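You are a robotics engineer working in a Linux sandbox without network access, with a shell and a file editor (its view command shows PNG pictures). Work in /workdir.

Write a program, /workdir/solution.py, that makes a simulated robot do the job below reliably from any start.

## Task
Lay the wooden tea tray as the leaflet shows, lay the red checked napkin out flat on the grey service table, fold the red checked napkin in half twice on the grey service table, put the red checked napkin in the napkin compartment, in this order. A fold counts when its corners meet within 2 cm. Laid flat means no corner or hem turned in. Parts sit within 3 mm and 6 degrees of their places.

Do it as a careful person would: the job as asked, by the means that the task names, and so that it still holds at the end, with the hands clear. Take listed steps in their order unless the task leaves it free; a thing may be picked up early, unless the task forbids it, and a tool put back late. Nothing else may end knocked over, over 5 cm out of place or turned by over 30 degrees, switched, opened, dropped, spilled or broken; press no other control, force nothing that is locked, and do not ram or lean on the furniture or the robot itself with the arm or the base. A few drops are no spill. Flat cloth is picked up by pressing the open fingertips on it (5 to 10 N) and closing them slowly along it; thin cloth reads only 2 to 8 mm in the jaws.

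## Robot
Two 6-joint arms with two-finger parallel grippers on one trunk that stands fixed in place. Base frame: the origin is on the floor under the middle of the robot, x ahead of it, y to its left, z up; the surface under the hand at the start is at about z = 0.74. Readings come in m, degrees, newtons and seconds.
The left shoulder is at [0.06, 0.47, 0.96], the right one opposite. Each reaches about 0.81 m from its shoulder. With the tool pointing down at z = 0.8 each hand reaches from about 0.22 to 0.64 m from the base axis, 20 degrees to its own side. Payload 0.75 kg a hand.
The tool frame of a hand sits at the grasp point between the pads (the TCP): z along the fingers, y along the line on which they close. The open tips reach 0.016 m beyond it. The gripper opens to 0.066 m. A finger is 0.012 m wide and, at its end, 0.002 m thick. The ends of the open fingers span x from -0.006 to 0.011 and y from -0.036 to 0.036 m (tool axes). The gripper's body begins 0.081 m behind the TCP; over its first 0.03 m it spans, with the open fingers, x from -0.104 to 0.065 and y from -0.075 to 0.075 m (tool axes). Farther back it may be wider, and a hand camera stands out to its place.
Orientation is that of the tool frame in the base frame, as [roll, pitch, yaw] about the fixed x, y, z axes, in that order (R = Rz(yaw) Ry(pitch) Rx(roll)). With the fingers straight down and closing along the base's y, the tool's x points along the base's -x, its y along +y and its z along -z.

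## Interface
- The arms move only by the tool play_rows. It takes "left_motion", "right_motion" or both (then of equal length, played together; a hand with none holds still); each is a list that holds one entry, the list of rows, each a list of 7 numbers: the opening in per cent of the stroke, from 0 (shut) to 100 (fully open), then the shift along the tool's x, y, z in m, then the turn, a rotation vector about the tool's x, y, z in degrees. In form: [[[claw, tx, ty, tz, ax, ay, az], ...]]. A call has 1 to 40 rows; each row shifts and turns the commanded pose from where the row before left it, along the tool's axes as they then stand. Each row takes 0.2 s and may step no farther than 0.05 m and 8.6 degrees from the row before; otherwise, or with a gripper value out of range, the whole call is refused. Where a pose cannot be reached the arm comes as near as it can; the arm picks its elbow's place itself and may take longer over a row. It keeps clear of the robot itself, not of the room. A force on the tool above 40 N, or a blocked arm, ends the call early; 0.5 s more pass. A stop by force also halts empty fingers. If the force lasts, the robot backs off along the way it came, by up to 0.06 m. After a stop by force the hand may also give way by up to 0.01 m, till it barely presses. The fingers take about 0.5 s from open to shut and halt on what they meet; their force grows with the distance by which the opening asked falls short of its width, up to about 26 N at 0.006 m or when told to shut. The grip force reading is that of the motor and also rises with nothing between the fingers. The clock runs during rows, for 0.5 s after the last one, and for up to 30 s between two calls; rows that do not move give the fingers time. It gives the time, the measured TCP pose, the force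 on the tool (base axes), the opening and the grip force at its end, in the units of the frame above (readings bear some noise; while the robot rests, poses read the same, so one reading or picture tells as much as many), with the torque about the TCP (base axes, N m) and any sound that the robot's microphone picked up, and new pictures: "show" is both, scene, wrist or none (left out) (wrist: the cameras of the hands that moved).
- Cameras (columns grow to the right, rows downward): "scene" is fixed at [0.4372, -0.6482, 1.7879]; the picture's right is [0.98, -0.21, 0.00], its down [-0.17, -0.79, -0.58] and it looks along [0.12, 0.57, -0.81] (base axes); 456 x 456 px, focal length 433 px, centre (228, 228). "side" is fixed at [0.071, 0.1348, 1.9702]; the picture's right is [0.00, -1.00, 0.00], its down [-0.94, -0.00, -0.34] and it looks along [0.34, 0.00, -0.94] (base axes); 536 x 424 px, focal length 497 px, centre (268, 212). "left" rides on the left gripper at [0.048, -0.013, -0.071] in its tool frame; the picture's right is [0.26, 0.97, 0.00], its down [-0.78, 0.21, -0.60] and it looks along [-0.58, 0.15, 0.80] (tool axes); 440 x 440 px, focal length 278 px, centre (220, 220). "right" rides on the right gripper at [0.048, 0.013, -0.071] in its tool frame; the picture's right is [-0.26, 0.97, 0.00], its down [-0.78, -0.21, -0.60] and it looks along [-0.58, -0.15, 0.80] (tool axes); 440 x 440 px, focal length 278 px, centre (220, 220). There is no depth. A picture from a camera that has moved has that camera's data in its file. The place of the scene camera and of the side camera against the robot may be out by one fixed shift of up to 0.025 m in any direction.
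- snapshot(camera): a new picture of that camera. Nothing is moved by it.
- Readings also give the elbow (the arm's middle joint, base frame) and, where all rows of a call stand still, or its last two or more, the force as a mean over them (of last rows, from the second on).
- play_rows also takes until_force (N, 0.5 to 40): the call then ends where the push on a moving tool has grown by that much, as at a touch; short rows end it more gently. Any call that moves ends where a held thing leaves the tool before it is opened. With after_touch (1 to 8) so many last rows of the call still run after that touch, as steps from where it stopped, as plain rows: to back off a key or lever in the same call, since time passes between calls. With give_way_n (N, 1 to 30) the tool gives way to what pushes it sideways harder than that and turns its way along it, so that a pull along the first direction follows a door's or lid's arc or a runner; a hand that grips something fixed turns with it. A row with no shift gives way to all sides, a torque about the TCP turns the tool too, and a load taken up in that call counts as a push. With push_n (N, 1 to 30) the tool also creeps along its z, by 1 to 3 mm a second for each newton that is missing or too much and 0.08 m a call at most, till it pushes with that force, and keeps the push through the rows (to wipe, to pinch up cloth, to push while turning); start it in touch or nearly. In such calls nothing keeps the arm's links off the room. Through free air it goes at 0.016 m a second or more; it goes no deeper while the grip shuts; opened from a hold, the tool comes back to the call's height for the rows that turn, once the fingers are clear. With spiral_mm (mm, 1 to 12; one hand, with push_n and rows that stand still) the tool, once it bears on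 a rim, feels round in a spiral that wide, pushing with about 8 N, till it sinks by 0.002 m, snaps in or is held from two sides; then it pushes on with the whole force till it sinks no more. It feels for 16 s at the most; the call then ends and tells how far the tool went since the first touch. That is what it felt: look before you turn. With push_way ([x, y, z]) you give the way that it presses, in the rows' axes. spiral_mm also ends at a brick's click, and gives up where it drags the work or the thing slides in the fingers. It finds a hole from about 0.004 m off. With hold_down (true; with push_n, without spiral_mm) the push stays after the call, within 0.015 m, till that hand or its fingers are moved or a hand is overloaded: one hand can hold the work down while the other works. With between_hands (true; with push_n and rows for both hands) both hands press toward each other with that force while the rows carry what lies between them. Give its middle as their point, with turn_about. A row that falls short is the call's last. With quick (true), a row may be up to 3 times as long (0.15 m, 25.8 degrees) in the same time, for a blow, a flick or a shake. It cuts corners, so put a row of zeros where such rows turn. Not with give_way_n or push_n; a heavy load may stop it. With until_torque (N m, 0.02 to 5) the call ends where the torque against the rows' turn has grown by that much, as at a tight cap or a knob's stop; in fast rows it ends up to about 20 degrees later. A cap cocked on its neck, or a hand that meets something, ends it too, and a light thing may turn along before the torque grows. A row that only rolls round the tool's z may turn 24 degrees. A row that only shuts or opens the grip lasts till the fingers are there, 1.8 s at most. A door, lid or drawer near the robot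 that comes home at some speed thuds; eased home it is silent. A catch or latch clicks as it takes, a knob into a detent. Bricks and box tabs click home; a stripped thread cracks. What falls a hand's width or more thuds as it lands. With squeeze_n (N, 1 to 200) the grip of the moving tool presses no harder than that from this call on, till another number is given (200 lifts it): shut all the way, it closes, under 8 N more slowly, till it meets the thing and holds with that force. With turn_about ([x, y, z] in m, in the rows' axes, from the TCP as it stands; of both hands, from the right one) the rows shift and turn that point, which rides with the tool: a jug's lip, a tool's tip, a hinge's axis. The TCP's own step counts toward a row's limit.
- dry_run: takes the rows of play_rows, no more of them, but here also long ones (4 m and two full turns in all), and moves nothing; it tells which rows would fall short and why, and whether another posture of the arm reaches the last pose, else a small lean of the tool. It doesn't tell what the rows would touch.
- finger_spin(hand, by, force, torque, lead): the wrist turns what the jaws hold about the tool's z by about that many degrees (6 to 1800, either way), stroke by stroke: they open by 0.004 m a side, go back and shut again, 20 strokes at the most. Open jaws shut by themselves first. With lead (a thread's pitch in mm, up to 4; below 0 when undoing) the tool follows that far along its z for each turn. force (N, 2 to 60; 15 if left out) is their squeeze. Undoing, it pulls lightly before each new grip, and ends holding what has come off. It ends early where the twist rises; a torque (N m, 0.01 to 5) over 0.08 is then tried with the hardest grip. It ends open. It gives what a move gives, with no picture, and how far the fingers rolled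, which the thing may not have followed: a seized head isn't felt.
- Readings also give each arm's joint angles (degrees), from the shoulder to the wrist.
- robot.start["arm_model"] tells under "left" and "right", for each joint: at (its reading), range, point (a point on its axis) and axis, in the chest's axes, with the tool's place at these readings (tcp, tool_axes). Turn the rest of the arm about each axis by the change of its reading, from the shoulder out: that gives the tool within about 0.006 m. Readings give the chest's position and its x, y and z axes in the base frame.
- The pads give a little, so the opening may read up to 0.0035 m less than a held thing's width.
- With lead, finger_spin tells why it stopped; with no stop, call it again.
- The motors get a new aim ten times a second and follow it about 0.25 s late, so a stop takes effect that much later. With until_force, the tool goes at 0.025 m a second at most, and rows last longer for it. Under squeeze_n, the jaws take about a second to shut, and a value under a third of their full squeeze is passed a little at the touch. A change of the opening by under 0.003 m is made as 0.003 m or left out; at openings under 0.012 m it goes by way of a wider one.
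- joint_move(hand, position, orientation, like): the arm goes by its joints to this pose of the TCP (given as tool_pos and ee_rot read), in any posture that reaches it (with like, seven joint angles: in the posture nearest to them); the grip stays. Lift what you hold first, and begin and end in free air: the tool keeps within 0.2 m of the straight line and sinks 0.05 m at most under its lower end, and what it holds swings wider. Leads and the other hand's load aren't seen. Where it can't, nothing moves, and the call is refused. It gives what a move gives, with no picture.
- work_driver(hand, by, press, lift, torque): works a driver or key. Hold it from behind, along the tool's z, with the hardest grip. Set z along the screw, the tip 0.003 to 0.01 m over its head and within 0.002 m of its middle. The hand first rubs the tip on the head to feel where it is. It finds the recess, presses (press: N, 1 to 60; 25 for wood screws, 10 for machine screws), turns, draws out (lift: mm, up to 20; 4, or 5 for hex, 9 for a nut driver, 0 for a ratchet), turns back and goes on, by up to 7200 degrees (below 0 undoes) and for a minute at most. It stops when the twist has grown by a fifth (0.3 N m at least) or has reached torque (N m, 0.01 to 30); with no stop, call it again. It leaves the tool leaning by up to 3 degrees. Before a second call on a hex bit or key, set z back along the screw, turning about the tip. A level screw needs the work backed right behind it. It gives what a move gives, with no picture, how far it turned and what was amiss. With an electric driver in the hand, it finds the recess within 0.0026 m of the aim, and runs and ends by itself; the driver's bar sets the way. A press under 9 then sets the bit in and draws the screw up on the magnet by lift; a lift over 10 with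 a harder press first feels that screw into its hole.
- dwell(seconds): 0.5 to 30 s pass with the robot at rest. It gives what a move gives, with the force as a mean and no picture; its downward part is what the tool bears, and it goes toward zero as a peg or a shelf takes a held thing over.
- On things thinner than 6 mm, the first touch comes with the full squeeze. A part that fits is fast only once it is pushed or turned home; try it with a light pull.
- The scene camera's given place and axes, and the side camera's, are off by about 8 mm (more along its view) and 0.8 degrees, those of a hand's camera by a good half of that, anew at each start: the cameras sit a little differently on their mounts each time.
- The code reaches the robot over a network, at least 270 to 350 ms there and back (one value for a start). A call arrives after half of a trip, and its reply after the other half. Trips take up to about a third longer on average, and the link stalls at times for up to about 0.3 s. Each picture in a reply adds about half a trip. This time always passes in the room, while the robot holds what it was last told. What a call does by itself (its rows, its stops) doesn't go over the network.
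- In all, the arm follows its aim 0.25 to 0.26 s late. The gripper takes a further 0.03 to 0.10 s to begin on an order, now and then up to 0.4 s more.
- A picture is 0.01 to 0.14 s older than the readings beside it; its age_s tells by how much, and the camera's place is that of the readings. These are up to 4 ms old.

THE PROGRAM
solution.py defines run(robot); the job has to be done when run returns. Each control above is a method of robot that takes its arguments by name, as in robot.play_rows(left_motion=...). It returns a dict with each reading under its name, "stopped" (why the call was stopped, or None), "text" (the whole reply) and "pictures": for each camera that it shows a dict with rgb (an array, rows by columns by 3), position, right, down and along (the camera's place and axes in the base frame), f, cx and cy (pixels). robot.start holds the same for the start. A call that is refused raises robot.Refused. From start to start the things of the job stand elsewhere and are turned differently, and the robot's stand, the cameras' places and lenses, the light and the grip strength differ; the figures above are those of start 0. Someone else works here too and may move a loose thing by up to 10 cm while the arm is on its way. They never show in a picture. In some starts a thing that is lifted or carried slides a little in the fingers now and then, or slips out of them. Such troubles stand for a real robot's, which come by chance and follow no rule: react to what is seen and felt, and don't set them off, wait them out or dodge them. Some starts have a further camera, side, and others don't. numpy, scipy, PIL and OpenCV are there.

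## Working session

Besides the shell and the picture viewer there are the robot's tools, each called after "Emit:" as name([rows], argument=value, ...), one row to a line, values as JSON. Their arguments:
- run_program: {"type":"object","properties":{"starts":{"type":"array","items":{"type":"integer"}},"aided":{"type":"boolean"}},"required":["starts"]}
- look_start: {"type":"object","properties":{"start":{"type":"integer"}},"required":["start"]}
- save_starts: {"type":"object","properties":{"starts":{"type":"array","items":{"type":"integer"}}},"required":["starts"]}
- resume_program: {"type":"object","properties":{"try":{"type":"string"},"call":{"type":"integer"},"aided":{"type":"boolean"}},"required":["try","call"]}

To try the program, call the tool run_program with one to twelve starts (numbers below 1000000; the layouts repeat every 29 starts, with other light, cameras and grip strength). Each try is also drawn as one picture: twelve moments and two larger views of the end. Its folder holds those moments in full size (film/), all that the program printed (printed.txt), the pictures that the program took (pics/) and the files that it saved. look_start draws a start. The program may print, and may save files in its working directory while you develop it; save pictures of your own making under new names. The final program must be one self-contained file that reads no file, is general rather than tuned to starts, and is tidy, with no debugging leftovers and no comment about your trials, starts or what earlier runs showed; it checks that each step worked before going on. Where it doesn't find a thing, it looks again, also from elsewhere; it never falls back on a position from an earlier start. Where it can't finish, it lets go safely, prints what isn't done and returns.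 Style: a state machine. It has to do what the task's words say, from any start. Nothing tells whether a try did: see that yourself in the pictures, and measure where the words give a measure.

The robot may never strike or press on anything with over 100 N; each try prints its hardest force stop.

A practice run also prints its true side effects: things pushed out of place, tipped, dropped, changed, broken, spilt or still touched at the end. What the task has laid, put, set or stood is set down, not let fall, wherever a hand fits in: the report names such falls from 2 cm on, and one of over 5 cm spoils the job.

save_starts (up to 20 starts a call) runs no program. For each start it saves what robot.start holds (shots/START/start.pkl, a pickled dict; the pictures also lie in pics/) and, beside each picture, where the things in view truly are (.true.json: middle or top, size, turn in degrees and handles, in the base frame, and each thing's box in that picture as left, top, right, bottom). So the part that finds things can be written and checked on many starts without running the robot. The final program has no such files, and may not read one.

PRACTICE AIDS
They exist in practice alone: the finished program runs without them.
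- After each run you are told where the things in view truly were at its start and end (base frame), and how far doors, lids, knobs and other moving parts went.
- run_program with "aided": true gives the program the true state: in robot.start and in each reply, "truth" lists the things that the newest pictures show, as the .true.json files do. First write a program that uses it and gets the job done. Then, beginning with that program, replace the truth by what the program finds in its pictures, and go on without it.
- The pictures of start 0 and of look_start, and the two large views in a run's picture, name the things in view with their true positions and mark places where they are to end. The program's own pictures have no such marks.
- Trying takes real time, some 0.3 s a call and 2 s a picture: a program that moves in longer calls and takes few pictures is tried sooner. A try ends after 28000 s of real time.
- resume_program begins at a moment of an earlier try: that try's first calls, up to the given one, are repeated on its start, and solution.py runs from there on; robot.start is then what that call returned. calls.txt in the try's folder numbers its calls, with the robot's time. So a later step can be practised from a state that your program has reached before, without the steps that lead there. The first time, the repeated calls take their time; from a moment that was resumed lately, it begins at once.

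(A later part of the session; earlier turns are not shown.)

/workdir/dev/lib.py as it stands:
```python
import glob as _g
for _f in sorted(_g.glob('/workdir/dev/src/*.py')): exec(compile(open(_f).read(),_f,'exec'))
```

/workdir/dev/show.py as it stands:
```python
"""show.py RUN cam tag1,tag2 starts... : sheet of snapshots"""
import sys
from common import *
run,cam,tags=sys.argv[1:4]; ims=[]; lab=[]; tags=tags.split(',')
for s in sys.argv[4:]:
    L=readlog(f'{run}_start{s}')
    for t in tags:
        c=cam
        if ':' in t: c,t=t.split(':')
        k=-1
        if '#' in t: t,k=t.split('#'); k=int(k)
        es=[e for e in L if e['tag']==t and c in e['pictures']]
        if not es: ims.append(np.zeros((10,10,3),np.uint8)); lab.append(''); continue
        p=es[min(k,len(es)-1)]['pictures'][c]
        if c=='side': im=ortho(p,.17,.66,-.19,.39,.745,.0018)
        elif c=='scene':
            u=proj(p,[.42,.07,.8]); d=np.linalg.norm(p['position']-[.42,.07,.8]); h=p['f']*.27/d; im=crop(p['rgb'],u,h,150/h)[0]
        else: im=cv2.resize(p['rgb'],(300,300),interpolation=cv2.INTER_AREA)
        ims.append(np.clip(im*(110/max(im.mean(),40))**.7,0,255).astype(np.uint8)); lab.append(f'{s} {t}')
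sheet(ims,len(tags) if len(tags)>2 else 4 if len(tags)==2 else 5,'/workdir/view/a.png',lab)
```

View /workdir/view/a.png

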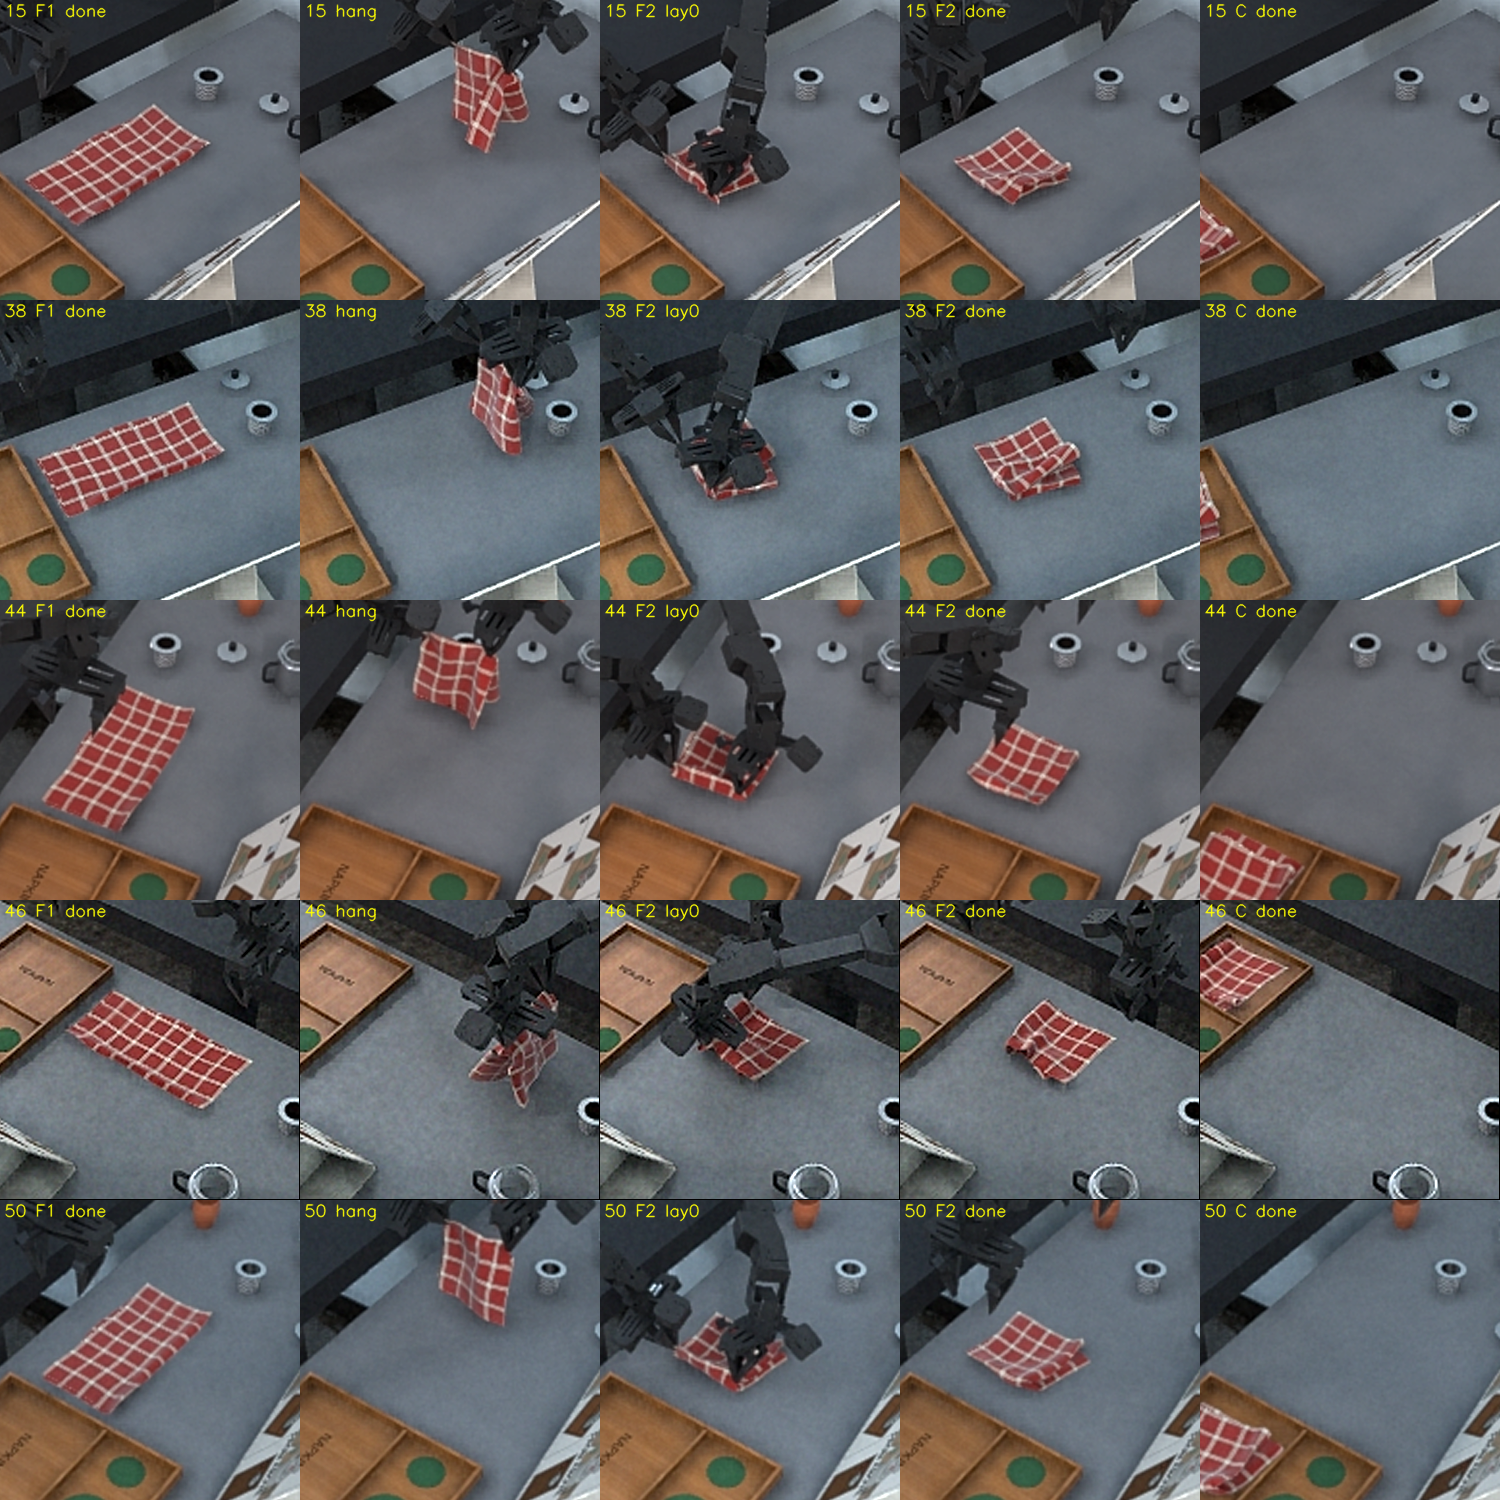

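```bash
cd /workdir; ls runs | cut -c1-3 | uniq -c | tr '\n' ' '; echo; for r in 016 017 018 019; do for d in $(ls -d runs/${r}_*); do echo "== $d"; grep -v -e Traceback -e '^  File' -e '^    ' $d/out.txt | cut -c1-150 | head -14; done | head -50; done
```

```text
      1 003       3 004       8 006       4 007       6 008       6 009      12 010      12 011      12 012      12 013      12 014      12 015      12 016      12 017      12 018      12 019      12 020      12 021      12 022      12 023      12 024 
== runs/016_start60
right tray 1.0 0.9181818181818182 0.9711538461538461
right tray 0.9802631578947368 0.6909090909090909 0.9134615384615384
right tray 0.9934640522875817 0.6954545454545454 0.9134615384615384
right tray 1.0 0.5545454545454546 0.9134615384615384
right tray 1.0 0.6863636363636364 0.9326923076923077
left tray 0.9565217391304348 0.8363636363636363 0.9038461538461539
left tray 1.0 0.8863636363636364 0.8653846153846154
left tray 0.8908045977011494 0.7909090909090909 0.9134615384615384
left tray 1.0 0.7363636363636363 0.9807692307692307
tray [-2.097  0.255] 0.02942054235276277
left teapot lean 0 down [ 0.8 -0.3 -0.2] [ 0.8 -0.3 -0.2] shut [ 0.2  0.1 -0.9] w 0.0027 33.0 
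   gripped [ 0. -1.  0.] yaw 0 tilt 0 fresh
   lifted w0.0025 [-0.2 -1.7 -0.8] yaw -0 tilt 1 fresh
   carried w0.0025 [-2.8 -3.  -1.8] yaw -0 tilt 0 fresh
== runs/016_start61
right tray 1.0 0.9045454545454545 0.9134615384615384
right tray 1.0 0.7045454545454546 0.9423076923076923
right tray 1.0 0.6863636363636364 0.9326923076923077
right tray 1.0 0.5590909090909091 0.8557692307692307
right tray 1.0 0.6681818181818182 0.9134615384615384
left tray 0.9536082474226805 0.8818181818181818 0.8076923076923077
left tray 0.9949494949494949 0.9 0.9038461538461539
left tray 0.9352941176470588 0.7727272727272727 0.875
tray [-1.382 -1.222] -0.10398632744093626
left teapot lean 35 down [1.7 0.3 2.7] [-0.3 -0.2  0. ] shut [-0.4 -1.5  0.9] w 0.0025 33.0 
   gripped [-1.  3. -1.] yaw 1 tilt 1 fresh
   lifted w0.0025 [ 0.7  2.7 -0.8] yaw 0 tilt 1 fresh
   STOP stopped in row 6 (left hand): the held thing left the tool; the commanded pose is now the measured o
   carried w0.0000 [ 19.6  64.4 -19.1] yaw 23 tilt 0 fresh
== runs/016_start62
right tray 1.0 0.8636363636363636 0.9711538461538461
right tray 1.0 0.6909090909090909 0.9423076923076923
right tray 1.0 0.6863636363636364 0.9615384615384616
right tray 1.0 0.5545454545454546 0.8942307692307693
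right tray 1.0 0.6636363636363637 0.9423076923076923
left tray 0.9639175257731959 0.8818181818181818 0.8076923076923077
left tray 1.0 0.9227272727272727 0.875
left tray 0.9382716049382716 0.7363636363636363 0.9423076923076923
left tray 1.0 0.759090909090909 0.9807692307692307
tray [-0.128 -3.199] 1.0694662461646498
   MOVED 0 [13. 51.  0.]
left teapot lean 25 down [-1.7 -0.4  0.2] [-2.6  0.9 -1.2] shut [-2.9  1.5 -0.8] w 0.0153 18.3 
   gripped [-4.  1.  0.] yaw -8 tilt 0 fresh
   lifted w0.0086 [ -6.1   0.4 -18.2] yaw -8 tilt 0 fresh
== runs/016_start63
right tray 1.0 0.8772727272727273 0.9313725490196079
right tray 0.9622641509433962 0.7227272727272728 0.8137254901960784
right tray 1.0 0.6772727272727272 0.8823529411764706
right tray 1.0 0.6136363636363636 0.9019607843137255
== runs/017_start17
('left', 0.024, 0.05, 0.005)
start [[0.209, 0.225], [0.289, -0.088], [0.604, -0.014], [0.523, 0.299]] top 0.742 open 1.0 d [323, 324, 323, 323, 462, 452]
R F1 low sep 290 w 22 20 | 313,140 -10,138 -16,137 308,133 | max (9, 6)
F1 done [[0.298, 0.273], [0.301, -0.05], [0.302, -0.056], [0.305, 0.268]] top 0.755 open 0.53 d [323, 6, 324, 9, 329, 318]
F1 [-7.  5.  0.] [-1.  6.  1.] c2 [ 0.302 -0.056  0.741]
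  pinch right lean 12 clr 192 [-1.1 -6.1] E 5 outer 3 w 3.4 
  M w 0.002 depth 161
  pinch left lean 12 clr -2 [ -2.1  -4.7  -4.7 -11. ] E 3 outer -15 w 2.0 
  lifted w 0.0017 [-7. -2.  1.] [-19.  -2.   1.] left end [-14.  -2.] False
  pinch left lean 12 clr -16 [-0.   0.3  0.  -8.6] E 1 outer 12 w 2.8 
  lifted w 0.0022 [-23. -17.   4.] [-33. -39.  -7.] left end [-25. -17.] False
  pinch left lean 12 clr -7 [ 0.9  0.9 -1.3 -7.4] E -3 outer -3 w 4.5 
  lifted w 0.0025 [-12.  -3.   7.] [-13.  -2.  16.] left end [-35. -27.] True
  ! up -12 
== runs/017_start21
('right', 0.045, 0.045, 0.002)
start [[0.279, 0.287], [0.294, -0.035], [0.617, -0.027], [0.602, 0.296]] top 0.742 open 1.0 d [322, 323, 323, 323, 461, 452]
R F1 low sep 291 w 19 24 | 318,136 -5,143 -9,137 314,125 | max (12, 7)
F1 done [[0.302, 0.298], [0.297, -0.026], [0.303, -0.03], [0.313, 0.293]] top 0.756 open 0.53 d [324, 7, 323, 12, 328, 319]
F1 [-11.   5.   0.] [-6.  4.  0.] c2 [ 0.303 -0.03   0.741]
  pinch left lean 18 clr 101 [ -1.9 -12.2] E 4 outer -2 w 6.2 
  M w 0.0024 depth 159
  pinch right lean 12 clr -11 [ 3.4 -5.5] E -0 outer 3 w 0.0 
  lifted w 0.0 [ -9. -41. -17.] [ -2. -41. -17.] left end [-10.   4.] False
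  pinch right lean 12 clr -13 [ 1.9 -7.6] E -0 outer 3 w 0.0 
  lifted w 0.0 [-17. -43. -18.] [-11. -44. -18.] left end [-11.   4.] False
  pinch right lean 12 clr -14 [ 3.7 -6.6] E 4 outer 5 w 0.0 
  lifted w 0.0 [-13. -39. -13.] [-11. -42. -14.] left end [-10.   4.] False
done
== runs/017_start25
('left', 0.045, 0.045, 0.002)
start [[0.337, 0.285], [0.276, -0.033], [0.592, -0.1], [0.653, 0.217]] top 0.742 open 1.0 d [324, 323, 323, 323, 462, 452]
R F1 low sep 279 w 24 24 | 319,130 -5,138 -6,140 317,124 | max (6, 2)
F1 done [[0.307, 0.282], [0.3, -0.042], [0.299, -0.043], [0.314, 0.28]] top 0.756 open 0.52 d [324, 2, 323, 7, 325, 322]
F1 [-7.  2.  0.] [1. 1. 1.] c2 [ 0.299 -0.043  0.741]
  pinch right lean 12 clr 189 [ 1.9 -4. ] E 2 outer -1 w 3.0 
  M w 0.0027 depth 162
  pinch left lean 12 clr 4 [ -1.3 -12.7] E 1 outer 1 w 2.7 
  lifted w 0.0024 [-12.  -7.  -6.] [-21. -23. -17.] left end [-8.  2.] False
  pinch left lean 12 clr 2 [-0.3 -9.9] E -7 outer -4 w 2.1 
  lifted w 0.0021 [-23.  -2.   8.] [-27. -28. -17.] left end [-27.  -9.] False
  pinch left lean 12 clr 0 [ -1.3 -10.7] E -19 outer -18 w 4.5 
  lifted w 0.0018 [-12.  -5.  -7.] [-23. -23. -17.] left end [-28. -10.] False
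done
== runs/017_start37
('right', 0.0125, 0.04, 0.005)
start [[0.254, 0.235], [0.279, -0.087], [0.601, -0.069], [0.576, 0.253]] top 0.745 open 1.0 d [323, 323, 323, 323, 461, 451]
R F1 low sep 286 w 22 19 | 313,140 -10,142 -13,139 291,116 | max (33, 4)
F1 done [[0.299, 0.295], [0.295, -0.027], [0.298, -0.031], [0.323, 0.274]] top 0.755 open 0.53 d [322, 5, 306, 32, 326, 302]
== runs/018_start17
('left', 0.018, 0.003, 10)
start [[0.209, 0.225], [0.289, -0.088], [0.604, -0.014], [0.523, 0.299]] top 0.742 open 1.0 d [323, 324, 323, 323, 462, 452]
R F1 low sep 292 w 17 20 | 313,142 -11,140 -17,132 307,133 | max (11, 10)
F1 done [[0.297, 0.272], [0.301, -0.052], [0.308, -0.058], [0.306, 0.266]] top 0.756 open 0.53 d [324, 9, 324, 11, 330, 318]
F1 [-9.  6.  0.] [-7.  6.  0.] c2 [ 0.308 -0.058  0.741]
  scoop right clr 239 land -1.1 z 0.4 roll 4.9 pin [] slid 0.4 w 2.8 
  M w 0.0008 depth 158 lean 1 (-5, 20)
  scoop left clr 15 land 1.9 z 1.9 roll 5.1 pin [19, 22] slid -4.6 w 4.8 
  lifted w 0.0008 [-8. -3.  6.] [-19. -24. -16.] left end [-13.   2.] False
  scoop left clr 20 land -2.9 z 2.6 roll 6.9 pin [16, 14] slid -4.0 w 0.8 
  lifted w 0.0006 [-14.  -3.   6.] [-28. -24. -16.] left end [-23.  -6.] False
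  scoop left clr 32 land -3.0 z 2.8 roll 8.4 pin [15, 16] slid -5.9 w 1.4 
  lifted w 0.0011 [-10.  -2.   6.] [-31. -24. -15.] left end [-24.  -8.] False
done
== runs/018_start21
('right', 0.025, 0.003, 10)
start [[0.279, 0.287], [0.294, -0.035], [0.617, -0.027], [0.602, 0.296]] top 0.742 open 1.0 d [322, 323, 323, 323, 461, 452]
R F1 low sep 290 w 19 19 | 319,137 -5,141 -7,136 311,123 | max (16, 5)
F1 done [[0.302, 0.318], [0.298, -0.006], [0.303, -0.007], [0.316, 0.311]] top 0.757 open 0.53 d [324, 5, 318, 16, 325, 318]
F1 [-14.   7.   0.] [-5.  1.  0.] c2 [ 0.303 -0.007  0.741]
  scoop left clr 92 land -0.3 z 1.4 roll 4.2 pin [] slid -10.1 w 8.9 
  M w 0.0019 depth 158 lean 26 (0, 30)
  scoop right clr 37 land -2.0 z -0.9 roll 4.0 pin [21, 23] slid 4.7 w 2.2 
  lifted w 0.0022 [-8.  2.  3.] [-3.  2. 14.] left end [-14.   5.] True
C up c3 [0.324 0.142] -13,5,0 -5,-224,145 1,-225,156 | max 278 top 0.899 hand [   3. -224.  144.] w 22 22
  end {'left': (0, 45), 'right': (15, 30)}
C low c3 [0.331 0.154] -11,8,0 4,-33,16 9,-38,25 | max 56 top 0.768 hand [ 12. -36.  11.] w 22 22
C open c3 [0.33  0.154] -12,8,0 11,-27,23 15,-19,24 | max 48 top 0.769 hand [  9. -26.  14.] w 200 203
C comb c3 [0.33  0.154] -12,8,0 11,-4,11 12,-7,5 | max 29 top 0.763 hand [13. 10. 16.] w 200 203
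== runs/018_start25
('left', 0.025, 0.003, 10)
start [[0.337, 0.285], [0.276, -0.033], [0.592, -0.1], [0.653, 0.217]] top 0.742 open 1.0 d [324, 323, 323, 323, 462, 452]
R F1 low sep 285 w 24 24 | 319,137 -4,140 -8,141 298,113 | max (33, 4)
F1 done [[0.301, 0.281], [0.296, -0.042], [0.296, -0.046], [0.324, 0.259]] top 0.755 open 0.53 d [323, 4, 306, 32, 327, 302]
F1 [-23.  22.   0.] [0. 4. 1.] c2 [ 0.296 -0.046  0.741]
  scoop right clr 231 land -0.5 z 3.1 roll 4.5 pin [] slid 2.7 w 1.5 
  M w 0.0015 depth 160 lean 2 (-10, 40)
  scoop left clr 13 land 0.5 z 2.6 roll 4.4 pin [26, 25] slid -6.0 w 1.8 
  lifted w 0.0021 [-7.  4. -2.] [-24. -23. -16.] left end [-42.   6.] False
  scoop left clr 11 land -0.4 z 3.0 roll 5.7 pin [23, 30] slid -6.8 w 6.6 
  lifted w 0.0018 [-13.   2.   8.] [-33. -18. -16.] left end [-42.   6.] False
  scoop left clr 14 land 0.2 z 3.3 roll 6.8 pin [30, 21] slid -6.0 w 6.6 
  lifted w 0.0018 [-9.  3.  4.] [-28. -25. -16.] left end [-42.   6.] False
done
== runs/018_start37
('right', 0.025, 0.002, 14)
start [[0.254, 0.235], [0.279, -0.087], [0.601, -0.069], [0.576, 0.253]] top 0.745 open 1.0 d [323, 323, 323, 323, 461, 451]
R F1 low sep 289 w 19 19 | 318,139 -6,144 -10,139 314,127 | max (13, 6)
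F1 done [[0.301, 0.316], [0.294, -0.008], [0.299, -0.012], [0.313, 0.312]] top 0.755 open 0.53 d [324, 6, 324, 13, 328, 321]
== runs/019_start17
(0.048, 0.002, 10, 0.048, 'b')
start [[0.209, 0.225], [0.289, -0.088], [0.604, -0.014], [0.523, 0.299]] top 0.742 open 1.0 d [323, 324, 323, 323, 462, 452]
R F1 low sep 290 w 17 20 | 312,141 -11,135 -15,135 309,130 | max (11, 4)
F1 done [[0.299, 0.292], [0.304, -0.031], [0.305, -0.035], [0.31, 0.289]] top 0.755 open 0.53 d [323, 4, 324, 11, 327, 320]
F1 [-11.   3.   0.] [-1.  4.  1.] c2 [ 0.305 -0.035  0.741]
  scoop left clr 94 land 0.8 z 0.6 roll 1.3 pin [] slid 0.7 w 6.4 
  M w 0.0022 depth 158 lean 25 (-5, 25)
  scoop right clr 48 land -3.1 z -0.5 roll 1.7 pin [29, 38] slid -2.0 w 0.0 
  lifted w 0.0 [ 34. -29. -24.] [ 13. -37. -24.] left end [-10.   3.] False
  scoop right clr 4 land -0.8 z -0.2 roll 1.7 pin [43, 50] slid -32.0 w 52.9 stopped in row 2 (right hand): the force
  lifted w 0.0017 [-20.  -3.  -0.] [-36. -28. -35.] left end [-23. -14.] False
  scoop right clr 5 land -1.9 z -0.1 roll 1.7 pin [45, 46] slid -4.9 w 2.5 
  lifted w 0.0017 [-19.  -8.   0.] [-33. -12.  17.] left end [-22. -15.] True
C up c3 [0.335 0.161] -24,-14,0 51,-224,128 33,-220,145 | max 266 top 0.907 hand [  70. -218.  131.] w 22 17
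== runs/019_start21
(0.048, 0.003, 8, 0.025, 'c')
start [[0.279, 0.287], [0.294, -0.035], [0.617, -0.027], [0.602, 0.296]] top 0.742 open 1.0 d [322, 323, 323, 323, 461, 452]
R F1 low sep 291 w 19 24 | 318,138 -6,143 -9,138 314,126 | max (13, 6)
F1 done [[0.299, 0.296], [0.297, -0.028], [0.302, -0.031], [0.311, 0.292]] top 0.756 open 0.53 d [324, 6, 323, 13, 327, 320]
F1 [-12.   4.   0.] [-5.  3.  0.] c2 [ 0.302 -0.031  0.741]
  scoop left clr 91 land -1.0 z 0.9 roll 2.5 pin [] slid 0.5 w 2.7 
  M w 0.0019 depth 159 lean 34 (-10, 35)
  scoop right clr 48 land -1.3 z -0.6 roll 2.7 pin [43, 45] slid -0.2 w 2.2 
  lifted w 0.0022 [17. -2. 12.] [-0.  1.  4.] left end [-13.   0.] True
C up c3 [0.311 0.165] -12,1,0 49,-236,141 31,-233,135 | max 282 top 0.897 hand [  30. -233.  132.] w 19 22
  end {'left': (-5, 45), 'right': (35, 35)}
C low c3 [0.311 0.165] -12,1,0 27,-55,24 12,-45,16 | max 72 top 0.784 hand [ 13. -47.  11.] w 19 22
C open c3 [0.311 0.165] -12,1,0 2,17,11 -5,-21,14 | max 39 top 0.78 hand [ 16. -40.  15.] w 200 200
C comb c3 [0.311 0.165] -12,1,0 1,16,11 1,10,1 | max 23 top 0.762 hand [16. 18. 18.] w 200 200
== runs/019_start25
(0.048, 0.003, 8, 0.048, 'd')
start [[0.337, 0.285], [0.276, -0.033], [0.592, -0.1], [0.653, 0.217]] top 0.742 open 1.0 d [324, 323, 323, 323, 462, 452]
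R F1 low sep 283 w 21 24 | 317,127 -3,142 -6,140 301,107 | max (31, 4)
F1 done [[0.311, 0.3], [0.296, -0.02], [0.298, -0.023], [0.331, 0.283]] top 0.758 open 0.52 d [321, 4, 308, 31, 324, 305]
F1 [-20.  17.  17.] [-2.  3.  1.] c2 [ 0.298 -0.023  0.741]
  scoop left clr 94 land -1.0 z 2.0 roll 1.6 pin [] slid 1.2 w 3.3 
  M w 0.003 depth 159 lean 23 (0, 30)
  scoop right clr 40 land 0.2 z 3.6 roll 3.0 pin [40, 43] slid 0.8 w 0.0 
  lifted w 0.0 [ 14. -37. -19.] [  5. -31. -19.] left end [-20.  12.] False
  scoop right clr 11 land -0.9 z 3.4 roll 3.1 pin [48, 45] slid 1.6 w 2.4 
  lifted w 0.0024 [-15.   3.   4.] [-19.   4.   4.] left end [-20.  11.] True
C up c3 [0.33  0.169] -11,3,0 24,-221,129 20,-220,129 | max 261 top 0.898 hand [  39. -223.  130.] w 30 24
  NOPAIR 94 0 {'left': [array([0.42 , 0.115, 0.75 ]), array([0.425, 0.175, 0.754]), array([0.425, 0.18 , 0.79 ])], 'right': [array([0.351, 0.12 , 0.75
  end {'left': (-5, 45), 'right': (35, 40)}
== runs/019_start37
(0.042, 0.002, 10, 0.025, 'b')
start [[0.254, 0.235], [0.279, -0.087], [0.601, -0.069], [0.576, 0.253]] top 0.745 open 1.0 d [323, 323, 323, 323, 461, 451]
R F1 low sep 287 w 19 22 | 318,136 -5,145 -8,144 314,124 | max (13, 3)
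F1 done [[0.304, 0.298], [0.293, -0.025], [0.294, -0.028], [0.315, 0.294]] top 0.755 open 0.53 d [323, 3, 323, 12, 326, 320]
```

```bash
cd /workdir/dev; cat t_mesh.py | head -30; echo; cat xq.py | head -60
```

```text
from common import *
import lib as B
ims=[];lab=[]
for s,tag,h in ((50,'take','right'),(44,'F2 done','left'),(38,'F1 done','right'),(9,'F1 done','left'),(46,'U','right'),(37,'take','right')):
    L=readlog(f'023_start{s}'); es=[e for e in L if e['tag']==tag and h in e['pictures']]
    if not es: continue
    im=es[0]['pictures'][h]['rgb']; ims.append(np.clip(im*(110/im.mean())**.7,0,255).astype(np.uint8)); lab.append(f'{s} {tag}')
sheet(ims,3,'/workdir/view/a.png',lab,1.15)
for s in (15,44,50,37):
    L=readlog(f'023_start{s}'); truths(L); rig=rig_of(L,vars(B)); e=[e for e in L if e['tag']=='pinch' and 'left' in e['pictures']][0]; C=np.array(e['T']['red checked napkin']['own_corners'])
    a=rig['right']; a.read(e); v=a.view(e['pictures']['right']); u=B.unit(C[2]-C[1]); n=np.cross(u,B.UP); m=(C[1]+C[2])/2
    S=np.arange(-.07,.07,.001); T=np.arange(-.005,.02,.0001); P=m+S[:,None,None]*u+T[:,None]*n; px=v.project(P); red=B.sample(v.rgb[...,0].astype(np.float32),px)-B.sample(v.rgb[...,2].astype(np.float32),px)
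    g=-np.gradient(B.ndimage.gaussian_filter1d(red,3,1),axis=1); g=np.maximum(g-.3*g.max(1,keepdims=True),0); E=(g*T).sum(1)/g.sum(1)
    print(s,np.round(np.diff(B.ndimage.gaussian_filter1d(E,1.2)[::3])/.003*100).astype(int))

"""cloth experiments, second set"""
from xp import *
SPH=np.array([[0,y,-.095,.024] for y in(-.052,-.026,0,.026,.052)]+[[-.045,0,-.105,.025],[-.078,0,-.1,.03],[.048,0,-.078,.022],[0,0,-.135,.035],[0,0,-.17,.03],[0,0,-.2,.035],[0,.025,-.055,.022],[0,-.025,-.055,.022],[0,0,-.02,.02]])
def balls(h,P):
    j=joints_of(h,P); el=SHOULDERS[h]+UPPER_ARM*(spin(j[0])@turn([0,-j[1],0]))[:,0]; w=P([0,0,-.2])
    return np.r_[P(SPH[:,:3]),w+np.linspace(.15,1,7)[:,None]*(el-w)],np.r_[SPH[:,3],[.035]*7]
def clearance(A,B):
    (a,ra),(b,rb)=balls('left',A),balls('right',B); return (np.linalg.norm(a[:,None]-b,axis=2)-ra[:,None]-rb).min()
def floor_gap(h,P): a,r=balls(h,P); return (a[:,2]-r)[:11].min()-TABLE_Z
def tilted(h,point,R,about=None):
    ax=np.cross(unit(level(point-SHOULDERS[h])),UP) if about is None else about
    for t in sorted(range(-60,61),key=abs):
        P=tip_pose(point,turn(ax*t)@R)
        if within_reach(h,P): return P
    print('  NO TILT',h,point); return tip_pose(point,R)
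def see(s,tag,c=(.38,.05),cams=('scene',)):
    s.r.tag=tag; P=Span(np.array([*c,0]),90,.36,(0,0)).poses(.25)
    s.rig.follow({h:[P[h]] for h in P},opening=FULL_OPENING,rest=1,show=True)
    V=list(s.rig.views.values()); s.snap(tag,cams)
    if MOCK:
        import types; C=np.array([[.42,.2,.741],[.26,.2,.741],[.26,-.12,.741],[.42,-.12,.741]])
        return types.SimpleNamespace(corners=C,centre=C.mean(0),yaw=0,edge=lambda *a:(.08,.01))
    return Cloth(V,np.array([*c,0]))
def edges(s,span,w):
    if MOCK: return {h:(span.end(h)+.01*span.outward(h),.01) for h in HANDS}
    E=look_at_edges(s.rig,span,w); return E
def grab(s,span,w,push=6):
    rig=s.rig; G={h:span.upright(h) for h in HANDS}
    pressed=press_down(rig,G,w,push); gather(rig,HANDS,pressed)
    span=span.through(*[rig[h].pose(toe(G[h].R)) for h in HANDS])
    st=rig.follow({h:[span.pose(h,.03)] for h in HANDS},opening=0,step=.008,rest=1)
    return span if all(rig[h].opening>.0007 for h in G) else None
def fold1(s,y=.06,b=90):
    rig=s.rig; cl=see(s,'start',(.42,.05),()); C=cl.corners[np.argsort(cl.corners@heading(cl.yaw+90))]
    span=Span(None,0,0,(8,8)).through(C[2:].mean(0),C[:2].mean(0)); span.length-=.03
    s.r.tag='pinch'; E=edges(s,span,.045); span=span.through(*[E[h][0]-.015*span.outward(h) for h in HANDS])
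    span=grab(s,span,.045)
    if not span: raise Trouble('no pinch')
    end=replace(span,centre=np.array([max(.41,s.tray.p[0]-.208+.175),max(.02,s.tray.p[1]+.123+.172),0]),bearing=b,leans=(10,20))
    s.r.tag='F1 low'; rig.follow({h:[replace(span,leans=(12,18)).pose(h,.16)] for h in HANDS},step=.02)
    lay_down(rig,end,heading(b-90),.24); return see(s,'F1 done',(.38,.06),())
def sweep(s,h,pin,inward,forward,lean,roll,w=.05,push=5,via=None):
    """roll<0: outer finger lower"""
    rig=s.rig; pin=at_height(pin,TABLE_Z)
    for l in range(lean,55):
        R=facing(forward,l); G=standing_on(pin-inward*w/2,R).turned(turn(roll*np.cross(UP,inward)),pin)
        if within_reach(h,G): break
    o='left' if h=='right' else 'right'; cl=lambda P:round(1000*clearance(**dict(zip('AB',(P,rig[o].pose) if h=='left' else (rig[o].pose,P)))))
    rig.go(h,G.raised(.1).shifted(0 if via is None else via),G.raised(.04),opening=w,rest=1,show=True)
    pressed=press_down(rig,{h:G},w,push); z0=rig[h].pose(toe(R))
    gather(rig,[h],pressed,inward); p=rig[h].pose(toe(R)); w0=rig[h].opening
    print('  sweep',h,'lean',l,'clear',cl(G),cl(G.raised(.04)),'floor',round(floor_gap(h,G)*1000),'land',np.round((z0+inward*w/2-pin)*1000,1),'shut',np.round((p-pin)*1000,1),'w',w0)
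    return at_height(rig[h].pose(TIP),TABLE_Z),facing(forward,l)
def mirror(P,m,n): return P-2*((P-m)@n)*n
def report(s,tag,cam='scene'):
    s.r.tag=tag; s.r.snapshot(camera=cam); rig=s.rig; A,B=[rig[h].pose(TIP) for h in HANDS]; u=unit(level(A-B)); n=np.cross(UP,u); C=s.C()
    P=np.round(np.c_[(C-B)@u,(C-B)@n,(B-C)[:,2]]*1000).astype(int); d=np.linalg.norm(C[:,None]-C,axis=2)*1000
    print('R',tag,'sep',round(norm(A-B)*1000),'w',*[round(rig[h].opening*1e4) for h in HANDS],'|',*[','.join(map(str,p if p[2]>60 else p[:2])) for p in P],'| max',round(d.max()) if d.max()<200 else (round(d[0,3]),round(d[1,2])))
def rolled(span,h,z,want):
    P=span.upright(h,z); ax=heading(span.bearing)
```

```bash
cd /workdir; cat dev/e1.py; for s in 8 9 15 17 21 25 37 38 44 46 50 54; do echo "== $s"; grep -v -e Traceback -e '^  File' -e '^    ' -e '^hang.*open 0.0[0-8]' -e '^U' -e take runs/023_start$s/out.txt | cut -c1-130 | head -11; done; cd dev;  python3 show.py 023 scene "F1 done,hang#0,F2 lay0,F2 done,right:F2 done" 38 44 50 9 46
```

```text
import sys; sys.path.insert(0,'/workdir/dev')
from xn import X,start_no,MOCK,Cloth
STARTS=[8,9,15,17,21,25,37,38,44,46,50,54]
def run(robot):
    s=X(robot); s.calib(); k=STARTS.index(start_no())
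    shift=(.003,.005)[k%2]; w=(.045,.056)[k//2%2]; far=(.006,.010,.014)[k%3]; mode=('scoop','across')[k//6]
    print('shift',shift,'w',w,'far',far,mode,'tray',s.tray.p)
    s.fold1(shift,((.26,.165),(.21,.145),(.16,.128),(.10,.09),(.04,.037),(0,.012)))
    A=((.24,.158),(.18,.138),(.135,.118),(.085,.08),(.035,.035),(0,.012))
    cl=s.fold2(w,far,[(A,0,0),(A,15,.004)])
    s.rig.park('left'); held=s.take(cl,mode)
    s.hang_lay(held,np.array([max(.25,s.edge+.02),.07,.74]),160,.23,'U'); c=np.array([max(.25,s.edge+.02)+.1,.03,.74])
    s.rig.travel('right',viewpoint(s.rig['right'],c,.28,0,0),opening=FULL_OPENING,rest=1,show=True); cl=None if MOCK else Cloth([s.rig.views['right']],c); s.say('U done',250)
    held=s.take(cl,mode); box=s.tray(COMPARTMENT); s.hang_lay(held,box+.117*heading(-45),-45,.22,'C')
    s.rig.travel('right',viewpoint(s.rig['right'],box,.28,0,0),opening=FULL_OPENING,rest=1,show=True); s.rig.park('right'); s.say('C done',45)
== 8
shift 0.003 w 0.045 far 0.006 scoop tray [ 0.387 -0.305  0.74 ]
  grab land -1,0,4 2,1,4 shut 0,0 2,2 w 23 23 len 298
F1 done   0-3 -8,5    1-2 -2,5    z 1,2,1,1 top 14 open 0.53 w 657 657 t42
  F2 near -12 strip 15 far 156 leans (0, 14) b -0.9
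  grab land 0,2,5 -2,3,4 shut 0,2 -3,4 w 20 27 len 152
hang      0-3 0,-8    1-2 2,-2    2-3 17,22   max 34 z 23,25,23,22 top 185 open 0.1 w 20 27 t68
F2 lay0   0-3 -3,-12  1-2 2,-2    2-3 6,-11   max 15 z 1,4,3,2 top 24 open 0.26 w 20 32 t74
F2 lay1   0-3 -5,-15  1-2 3,-4    2-3 3,-1    max 16 z 1,4,3,2 top 23 open 0.25 w 20 31 t83
  ! F2 lay1 17  ["right handan: row 2 (row 2: the arm would meet the robot's body; short by 0"]
F2 done   0-3 -6,-15  1-2 4,-3    2-3 3,-1    max 17 z 1,4,2,1 top 23 open 0.27 w 660 660 t96
hang      0-3 -12,23  1-2 2,15    2-3 -12,-81 max 116 z 6,60,57,18 top 240 open 0.11 w 660 22 t120
== 9
shift 0.005 w 0.045 far 0.01 scoop tray [ 0.437 -0.254  0.74 ]
  grab land 0,1,-1 -1,0,3 shut 0,0 0,1 w 24 24 len 299
F1 done   0-3 11,13   1-2 -3,14   z 1,2,1,1 top 14 open 0.54 w 656 660 t43
  F2 near -21 strip 20 far 145 leans (2, 20) b -3.8
  grab land 0,0,0 -1,1,5 shut 3,0 -1,2 w 16 32 len 144
F2 lay0   0-3 8,-2    1-2 -15,-10 2-3 32,14   max 35 z 1,2,1,2 top 32 open 0.27 w 16 32 t81
F2 lay1   0-3 14,8    1-2 -16,-10 2-3 34,22   max 40 z 1,2,1,1 top 29 open 0.27 w 16 36 t91
F2 done   0-3 14,7    1-2 -15,-10 2-3 34,24   max 42 z 1,2,1,1 top 25 open 0.29 w 656 656 t105
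hang      0-3 -23,15  1-2 -42,43  2-3 30,-48  max 87 z 26,51,55,27 top 246 open 0.13 w 656 24 t128
hang      0-3 -8,-42  1-2 54,-36  2-3 -49,35  max 89 z 32,44,52,25 top 244 open 0.14 w 656 16 t168
C low     0-3 -4,-38  1-2 13,-49  2-3 29,37   max 86 z 29,6,7,7 top 47 open 0.27 w 656 16 t174
== 15
shift 0.003 w 0.056 far 0.014 scoop tray [ 0.437 -0.256  0.74 ]
  grab land 1,-1,-1 0,0,3 shut 3,-3 2,0 w 19 22 len 296
F1 done   0-3 -11,3   1-2 0,4     z 1,2,1,1 top 15 open 0.53 w 656 659 t42
  F2 near -12 strip 14 far 156 leans (2, 18) b -1.0
  grab land 2,1,1 -3,1,5 shut 2,2 -5,2 w 35 29 len 147
F2 lay0   0-3 -3,-16  1-2 -4,2    2-3 35,11   max 47 z 1,2,1,1 top 26 open 0.28 w 32 26 t78
F2 lay1   0-3 -1,-15  1-2 -6,0    2-3 32,15   max 45 z 1,2,1,1 top 27 open 0.28 w 35 26 t88
F2 done   0-3 -2,-15  1-2 -5,1    2-3 32,15   max 45 z 1,2,1,1 top 22 open 0.3 w 659 659 t102
hang      0-3 -1,22   1-2 -14,15  2-3 -29,-65 max 91 z 34,54,41,40 top 242 open 0.11 w 659 26 t126
hang      0-3 16,-25  1-2 -5,-19  2-3 45,69   max 100 z 37,57,44,44 top 244 open 0.13 w 659 26 t162
C low     0-3 8,-30   1-2 14,-24  2-3 28,95   max 127 z 6,7,8,22 top 47 open 0.27 w 659 26 t168
== 17
shift 0.005 w 0.056 far 0.006 scoop tray [ 0.439 -0.253  0.74 ]
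  grab land -1,0,-1 -1,0,0 shut -2,-2 -2,1 w 22 17 len 298
F1 done   0-3 29,16   1-2 21,19   z 1,2,1,1 top 21 open 0.56 w 661 661 t42
  F2 near -36 strip 25 far 147 leans (-2, 12) b -3.2
  grab land -1,0,1 2,0,-1 shut 0,0 2,0 w 17 17 len 167
hang      0-3 -7,63   1-2 -3,24   2-3 24,-1   max 73 z 12,39,28,26 top 187 open 0.11 w 17 17 t82
F2 lay0   0-3 -13,67  1-2 -7,25   2-3 6,-19   max 88 z 1,3,1,1 top 32 open 0.28 w 17 17 t87
F2 lay1   0-3 -11,72  1-2 -8,31   2-3 4,-14   max 87 z 1,3,1,1 top 33 open 0.27 w 17 17 t97
  ! F2 lay1 24  ["right handan: row 2 (row 2: the arm would meet the robot's body; short by 0"]
F2 done   0-3 -9,72   1-2 -7,31   2-3 5,-14   max 87 z 1,3,1,1 top 34 open 0.29 w 658 655 t110
hang      0-3 12,23   1-2 -37,54  2-3 -4,-16  max 67 z 35,45,29,10 top 243 open 0.15 w 658 20 t134
== 21
shift 0.003 w 0.045 far 0.01 scoop tray [ 0.439 -0.256  0.74 ]
  grab land -2,1,-1 1,2,-1 shut -1,1 3,3 w 19 24 len 298
F1 done   0-3 -12,5   1-2 -4,5    z 1,1,1,1 top 16 open 0.53 w 656 659 t42
  F2 near -8 strip 9 far 157 leans (2, 16) b -1.2
  grab land -1,0,0 1,0,-3 shut 1,-1 1,2 w 0 16 len 146
lib.Trouble: no pinch
== 25
shift 0.005 w 0.045 far 0.014 scoop tray [ 0.437 -0.258  0.74 ]
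  grab land -1,0,0 1,1,3 shut 0,0 3,3 w 21 21 len 295
F1 done   0-3 -10,5   1-2 -1,5    z 1,2,1,1 top 15 open 0.53 w 657 657 t39
  F2 near -12 strip 14 far 153 leans (4, 18) b -1.2
  grab land 0,0,2 -1,0,2 shut 1,0 -4,1 w 21 24 len 143
hang      0-3 -15,-3  1-2 -1,19   2-3 25,8    max 49 z 14,11,12,13 top 171 open 0.1 w 21 24 t69
F2 lay0   0-3 -3,-18  1-2 8,22    2-3 3,-16   max 28 z 1,3,1,1 top 30 open 0.26 w 21 24 t74
  ! F2 19  ["left hand n: row 18 (row 18: the arm would meet the robot's body; short by "]
F2 lay1   0-3 -6,-13  1-2 4,23    2-3 3,-4    max 35 z 1,3,3,2 top 33 open 0.26 w 21 24 t84
F2 done   0-3 -6,-12  1-2 5,23    2-3 3,-4    max 34 z 1,3,3,2 top 33 open 0.26 w 657 660 t97
hang      0-3 -55,43  1-2 -41,-8  2-3 4,-36   max 103 z 15,65,46,9 top 240 open 0.14 w 657 21 t120
== 37
shift 0.003 w 0.056 far 0.006 across tray [ 0.388 -0.305  0.74 ]
  grab land 1,-1,0 2,2,3 shut 1,-2 4,1 w 22 22 len 298
F1 done   0-3 -11,4   1-2 -1,4    z 1,2,1,1 top 14 open 0.53 w 659 659 t46
  F2 near -7 strip 12 far 157 leans (0, 16) b -1.4
  grab land 0,0,3 -2,0,4 shut 1,0 -3,1 w 26 38 len 150
F2 lay0   0-3 -4,-19  1-2 1,-5    2-3 7,-12   max 19 z 1,2,1,1 top 33 open 0.25 w 26 38 t86
F2 lay1   0-3 -4,-18  1-2 4,-2    2-3 4,-8    max 18 z 1,3,2,1 top 27 open 0.25 w 26 19 t96
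F2 done   0-3 -4,-19  1-2 3,-2    2-3 4,-8    max 19 z 1,3,2,1 top 21 open 0.27 w 659 659 t111
hang      0-3 6,25    1-2 -7,1    2-3 1,-10   max 41 z 55,74,53,68 top 261 open 0.12 w 659 26 t135
hang      0-3 -17,-11 1-2 -1,-21  2-3 1,25    max 41 z 81,111,81,94 top 280 open 0.11 w 659 26 t181
C low     0-3 -12,-39 1-2 45,-19  2-3 -10,25  max 68 z 25,6,8,7 top 61 open 0.15 w 659 26 t187
== 38
shift 0.005 w 0.056 far 0.01 across tray [ 0.439 -0.255  0.74 ]
  grab land 0,3,-2 1,0,3 shut 1,2 2,4 w 23 14 len 299
F1 done   0-3 7,-6    1-2 40,-8   z 2,1,1,1 top 26 open 0.56 w 656 660 t43
  F2 near -20 strip 25 far 155 leans (-2, 22) b -4.5
  grab land 0,-1,0 0,1,5 shut -1,-1 1,2 w 30 109 len 152
hang      0-3 1,30    1-2 1,44    2-3 26,-10  max 51 z 7,26,27,12 top 179 open 0.1 w 29 106 t74
F2 lay0   0-3 -1,32   1-2 10,34   2-3 -9,-15  max 48 z 1,3,2,1 top 33 open 0.26 w 29 106 t79
F2 lay1   0-3 0,36    1-2 6,31    2-3 -14,-5  max 43 z 1,4,2,1 top 36 open 0.26 w 37 106 t89
F2 done   0-3 1,35    1-2 7,31    2-3 -14,-6  max 44 z 1,4,2,1 top 36 open 0.27 w 658 656 t102
hang      0-3 16,12   1-2 0,1     2-3 0,-8    max 31 z 58,77,57,49 top 259 open 0.11 w 658 19 t128
hang      0-3 0,-11   1-2 19,-4   2-3 -4,6    max 101 z 44,127,79,27 top 261 open 0.13 w 658 24 t165
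== 44
shift 0.003 w 0.045 far 0.014 across tray [ 0.438 -0.257  0.74 ]
  grab land -2,1,2 2,1,2 shut -1,1 2,1 w 22 22 len 298
F1 done   0-3 -7,6    1-2 -3,6    z 1,2,1,1 top 14 open 0.53 w 660 660 t45
  F2 near -9 strip 14 far 154 leans (4, 18) b 0.9
  grab land 2,1,2 -3,0,5 shut 4,0 -5,1 w 16 37 len 141
F2 lay0   0-3 -5,-15  1-2 -1,2    2-3 5,-14   max 16 z 1,3,2,2 top 29 open 0.25 w 16 43 t82
F2 lay1   0-3 -7,-15  1-2 -3,2    2-3 5,-4    max 17 z 1,4,3,2 top 26 open 0.25 w 18 37 t92
F2 done   0-3 -8,-14  1-2 -2,1    2-3 4,-4    max 16 z 1,4,3,2 top 23 open 0.27 w 655 660 t106
hang      0-3 8,14    1-2 0,5     2-3 -3,-9   max 26 z 75,91,82,85 top 259 open 0.12 w 655 22 t138
hang      0-3 -6,-3   1-2 -5,-4   2-3 18,38   max 68 z 90,144,124,110 top 271 open 0.12 w 655 27 t181
C low     0-3 -6,36   1-2 39,-2   2-3 28,37   max 75 z 8,6,6,7 top 69 open 0.12 w 655 29 t186
== 46
shift 0.005 w 0.045 far 0.006 across tray [ 0.44  -0.254  0.74 ]
  grab land 0,1,3 -1,-1,0 shut 2,1 -2,2 w 19 20 len 300
F1 done   0-3 11,4    1-2 8,4     z 1,2,1,1 top 17 open 0.51 w 659 658 t40
  F2 near -18 strip 25 far 142 leans (2, 18) b 1.9
  grab land 2,0,3 -5,2,-1 shut 5,-1 -2,3 w 16 22 len 142
hang      0-3 -25,8   1-2 17,21   2-3 -1,8    max 46 z 15,15,15,16 top 179 open 0.11 w 16 22 t76
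F2 lay0   0-3 -13,1   1-2 8,18    2-3 11,-14  max 32 z 1,1,1,1 top 33 open 0.26 w 16 22 t81
F2 lay1   0-3 -7,6    1-2 4,16    2-3 9,-14   max 26 z 1,3,1,1 top 34 open 0.26 w 16 22 t91
F2 done   0-3 -8,6    1-2 4,16    2-3 9,-14   max 26 z 1,3,1,1 top 35 open 0.26 w 657 660 t105
hang      0-3 19,17   1-2 -2,2    2-3 -31,-2  max 71 z 47,92,76,53 top 267 open 0.12 w 657 22 t136
hang      0-3 24,-25  1-2 3,-1    2-3 37,-12  max 49 z 100,136,129,111 top 298 open 0.12 w 657 16 t180
== 50
shift 0.003 w 0.056 far 0.01 across tray [ 0.44  -0.257  0.74 ]
  grab land 1,-1,3 1,0,-1 shut 1,-3 4,1 w 22 22 len 298
F1 done   0-3 -9,4    1-2 -3,4    z 1,2,1,1 top 13 open 0.54 w 660 656 t41
  F2 near -8 strip 12 far 156 leans (4, 16) b -0.5
  grab land 1,2,2 -1,1,-3 shut 2,2 -1,4 w 28 32 len 145
F2 lay0   0-3 -6,-15  1-2 5,-2    2-3 2,-15   max 18 z 1,2,1,2 top 27 open 0.26 w 28 32 t83
F2 lay1   0-3 -5,-9   1-2 2,-1    2-3 1,-10   max 12 z 1,3,2,1 top 27 open 0.26 w 26 36 t93
F2 done   0-3 -4,-9   1-2 3,-1    2-3 1,-10   max 12 z 1,3,2,1 top 19 open 0.27 w 660 660 t107
hang      0-3 -15,17  1-2 3,23    2-3 -57,-24 max 103 z 26,89,56,1 top 255 open 0.13 w 660 16 t138
hang      0-3 -18,10  1-2 -6,-7   2-3 19,11   max 96 z 51,136,95,41 top 263 open 0.12 w 660 40 t182
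C low     0-3 -21,1   1-2 45,9    2-3 70,-18  max 136 z 7,6,7,7 top 60 open 0.17 w 660 42 t187
== 54
shift 0.005 w 0.056 far 0.014 across tray [ 0.437 -0.259  0.74 ]
  grab land 4,-1,2 -1,-1,1 shut 5,-3 -1,0 w 21 18 len 296
F1 done   0-3 -10,-5  1-2 22,-4   z 1,1,1,1 top 23 open 0.53 w 660 660 t42
  F2 near -18 strip 24 far 150 leans (4, 18) b 0.2
  grab land 0,1,3 -3,0,1 shut 1,1 -4,1 w 21 21 len 145
hang      0-3 -31,18  1-2 -5,36   2-3 24,-14  max 64 z 23,17,25,24 top 184 open 0.11 w 21 21 t76
F2 lay0   0-3 -22,11  1-2 15,49   2-3 2,-31   max 51 z 1,1,1,1 top 34 open 0.28 w 21 21 t81
  ! F2 20  ["left hand n: row 18 (row 18: the arm would meet the robot's body; short by "]
F2 lay1   0-3 -11,24  1-2 9,40    2-3 1,-27   max 52 z 0,2,1,1 top 35 open 0.27 w 21 21 t91
F2 done   0-3 -9,24   1-2 8,40    2-3 3,-26   max 51 z 0,2,1,1 top 29 open 0.29 w 655 655 t104
hang      0-3 -25,56  1-2 -11,33  2-3 -93,16  max 130 z 60,76,19,15 top 249 open 0.13 w 655 18 t131
```

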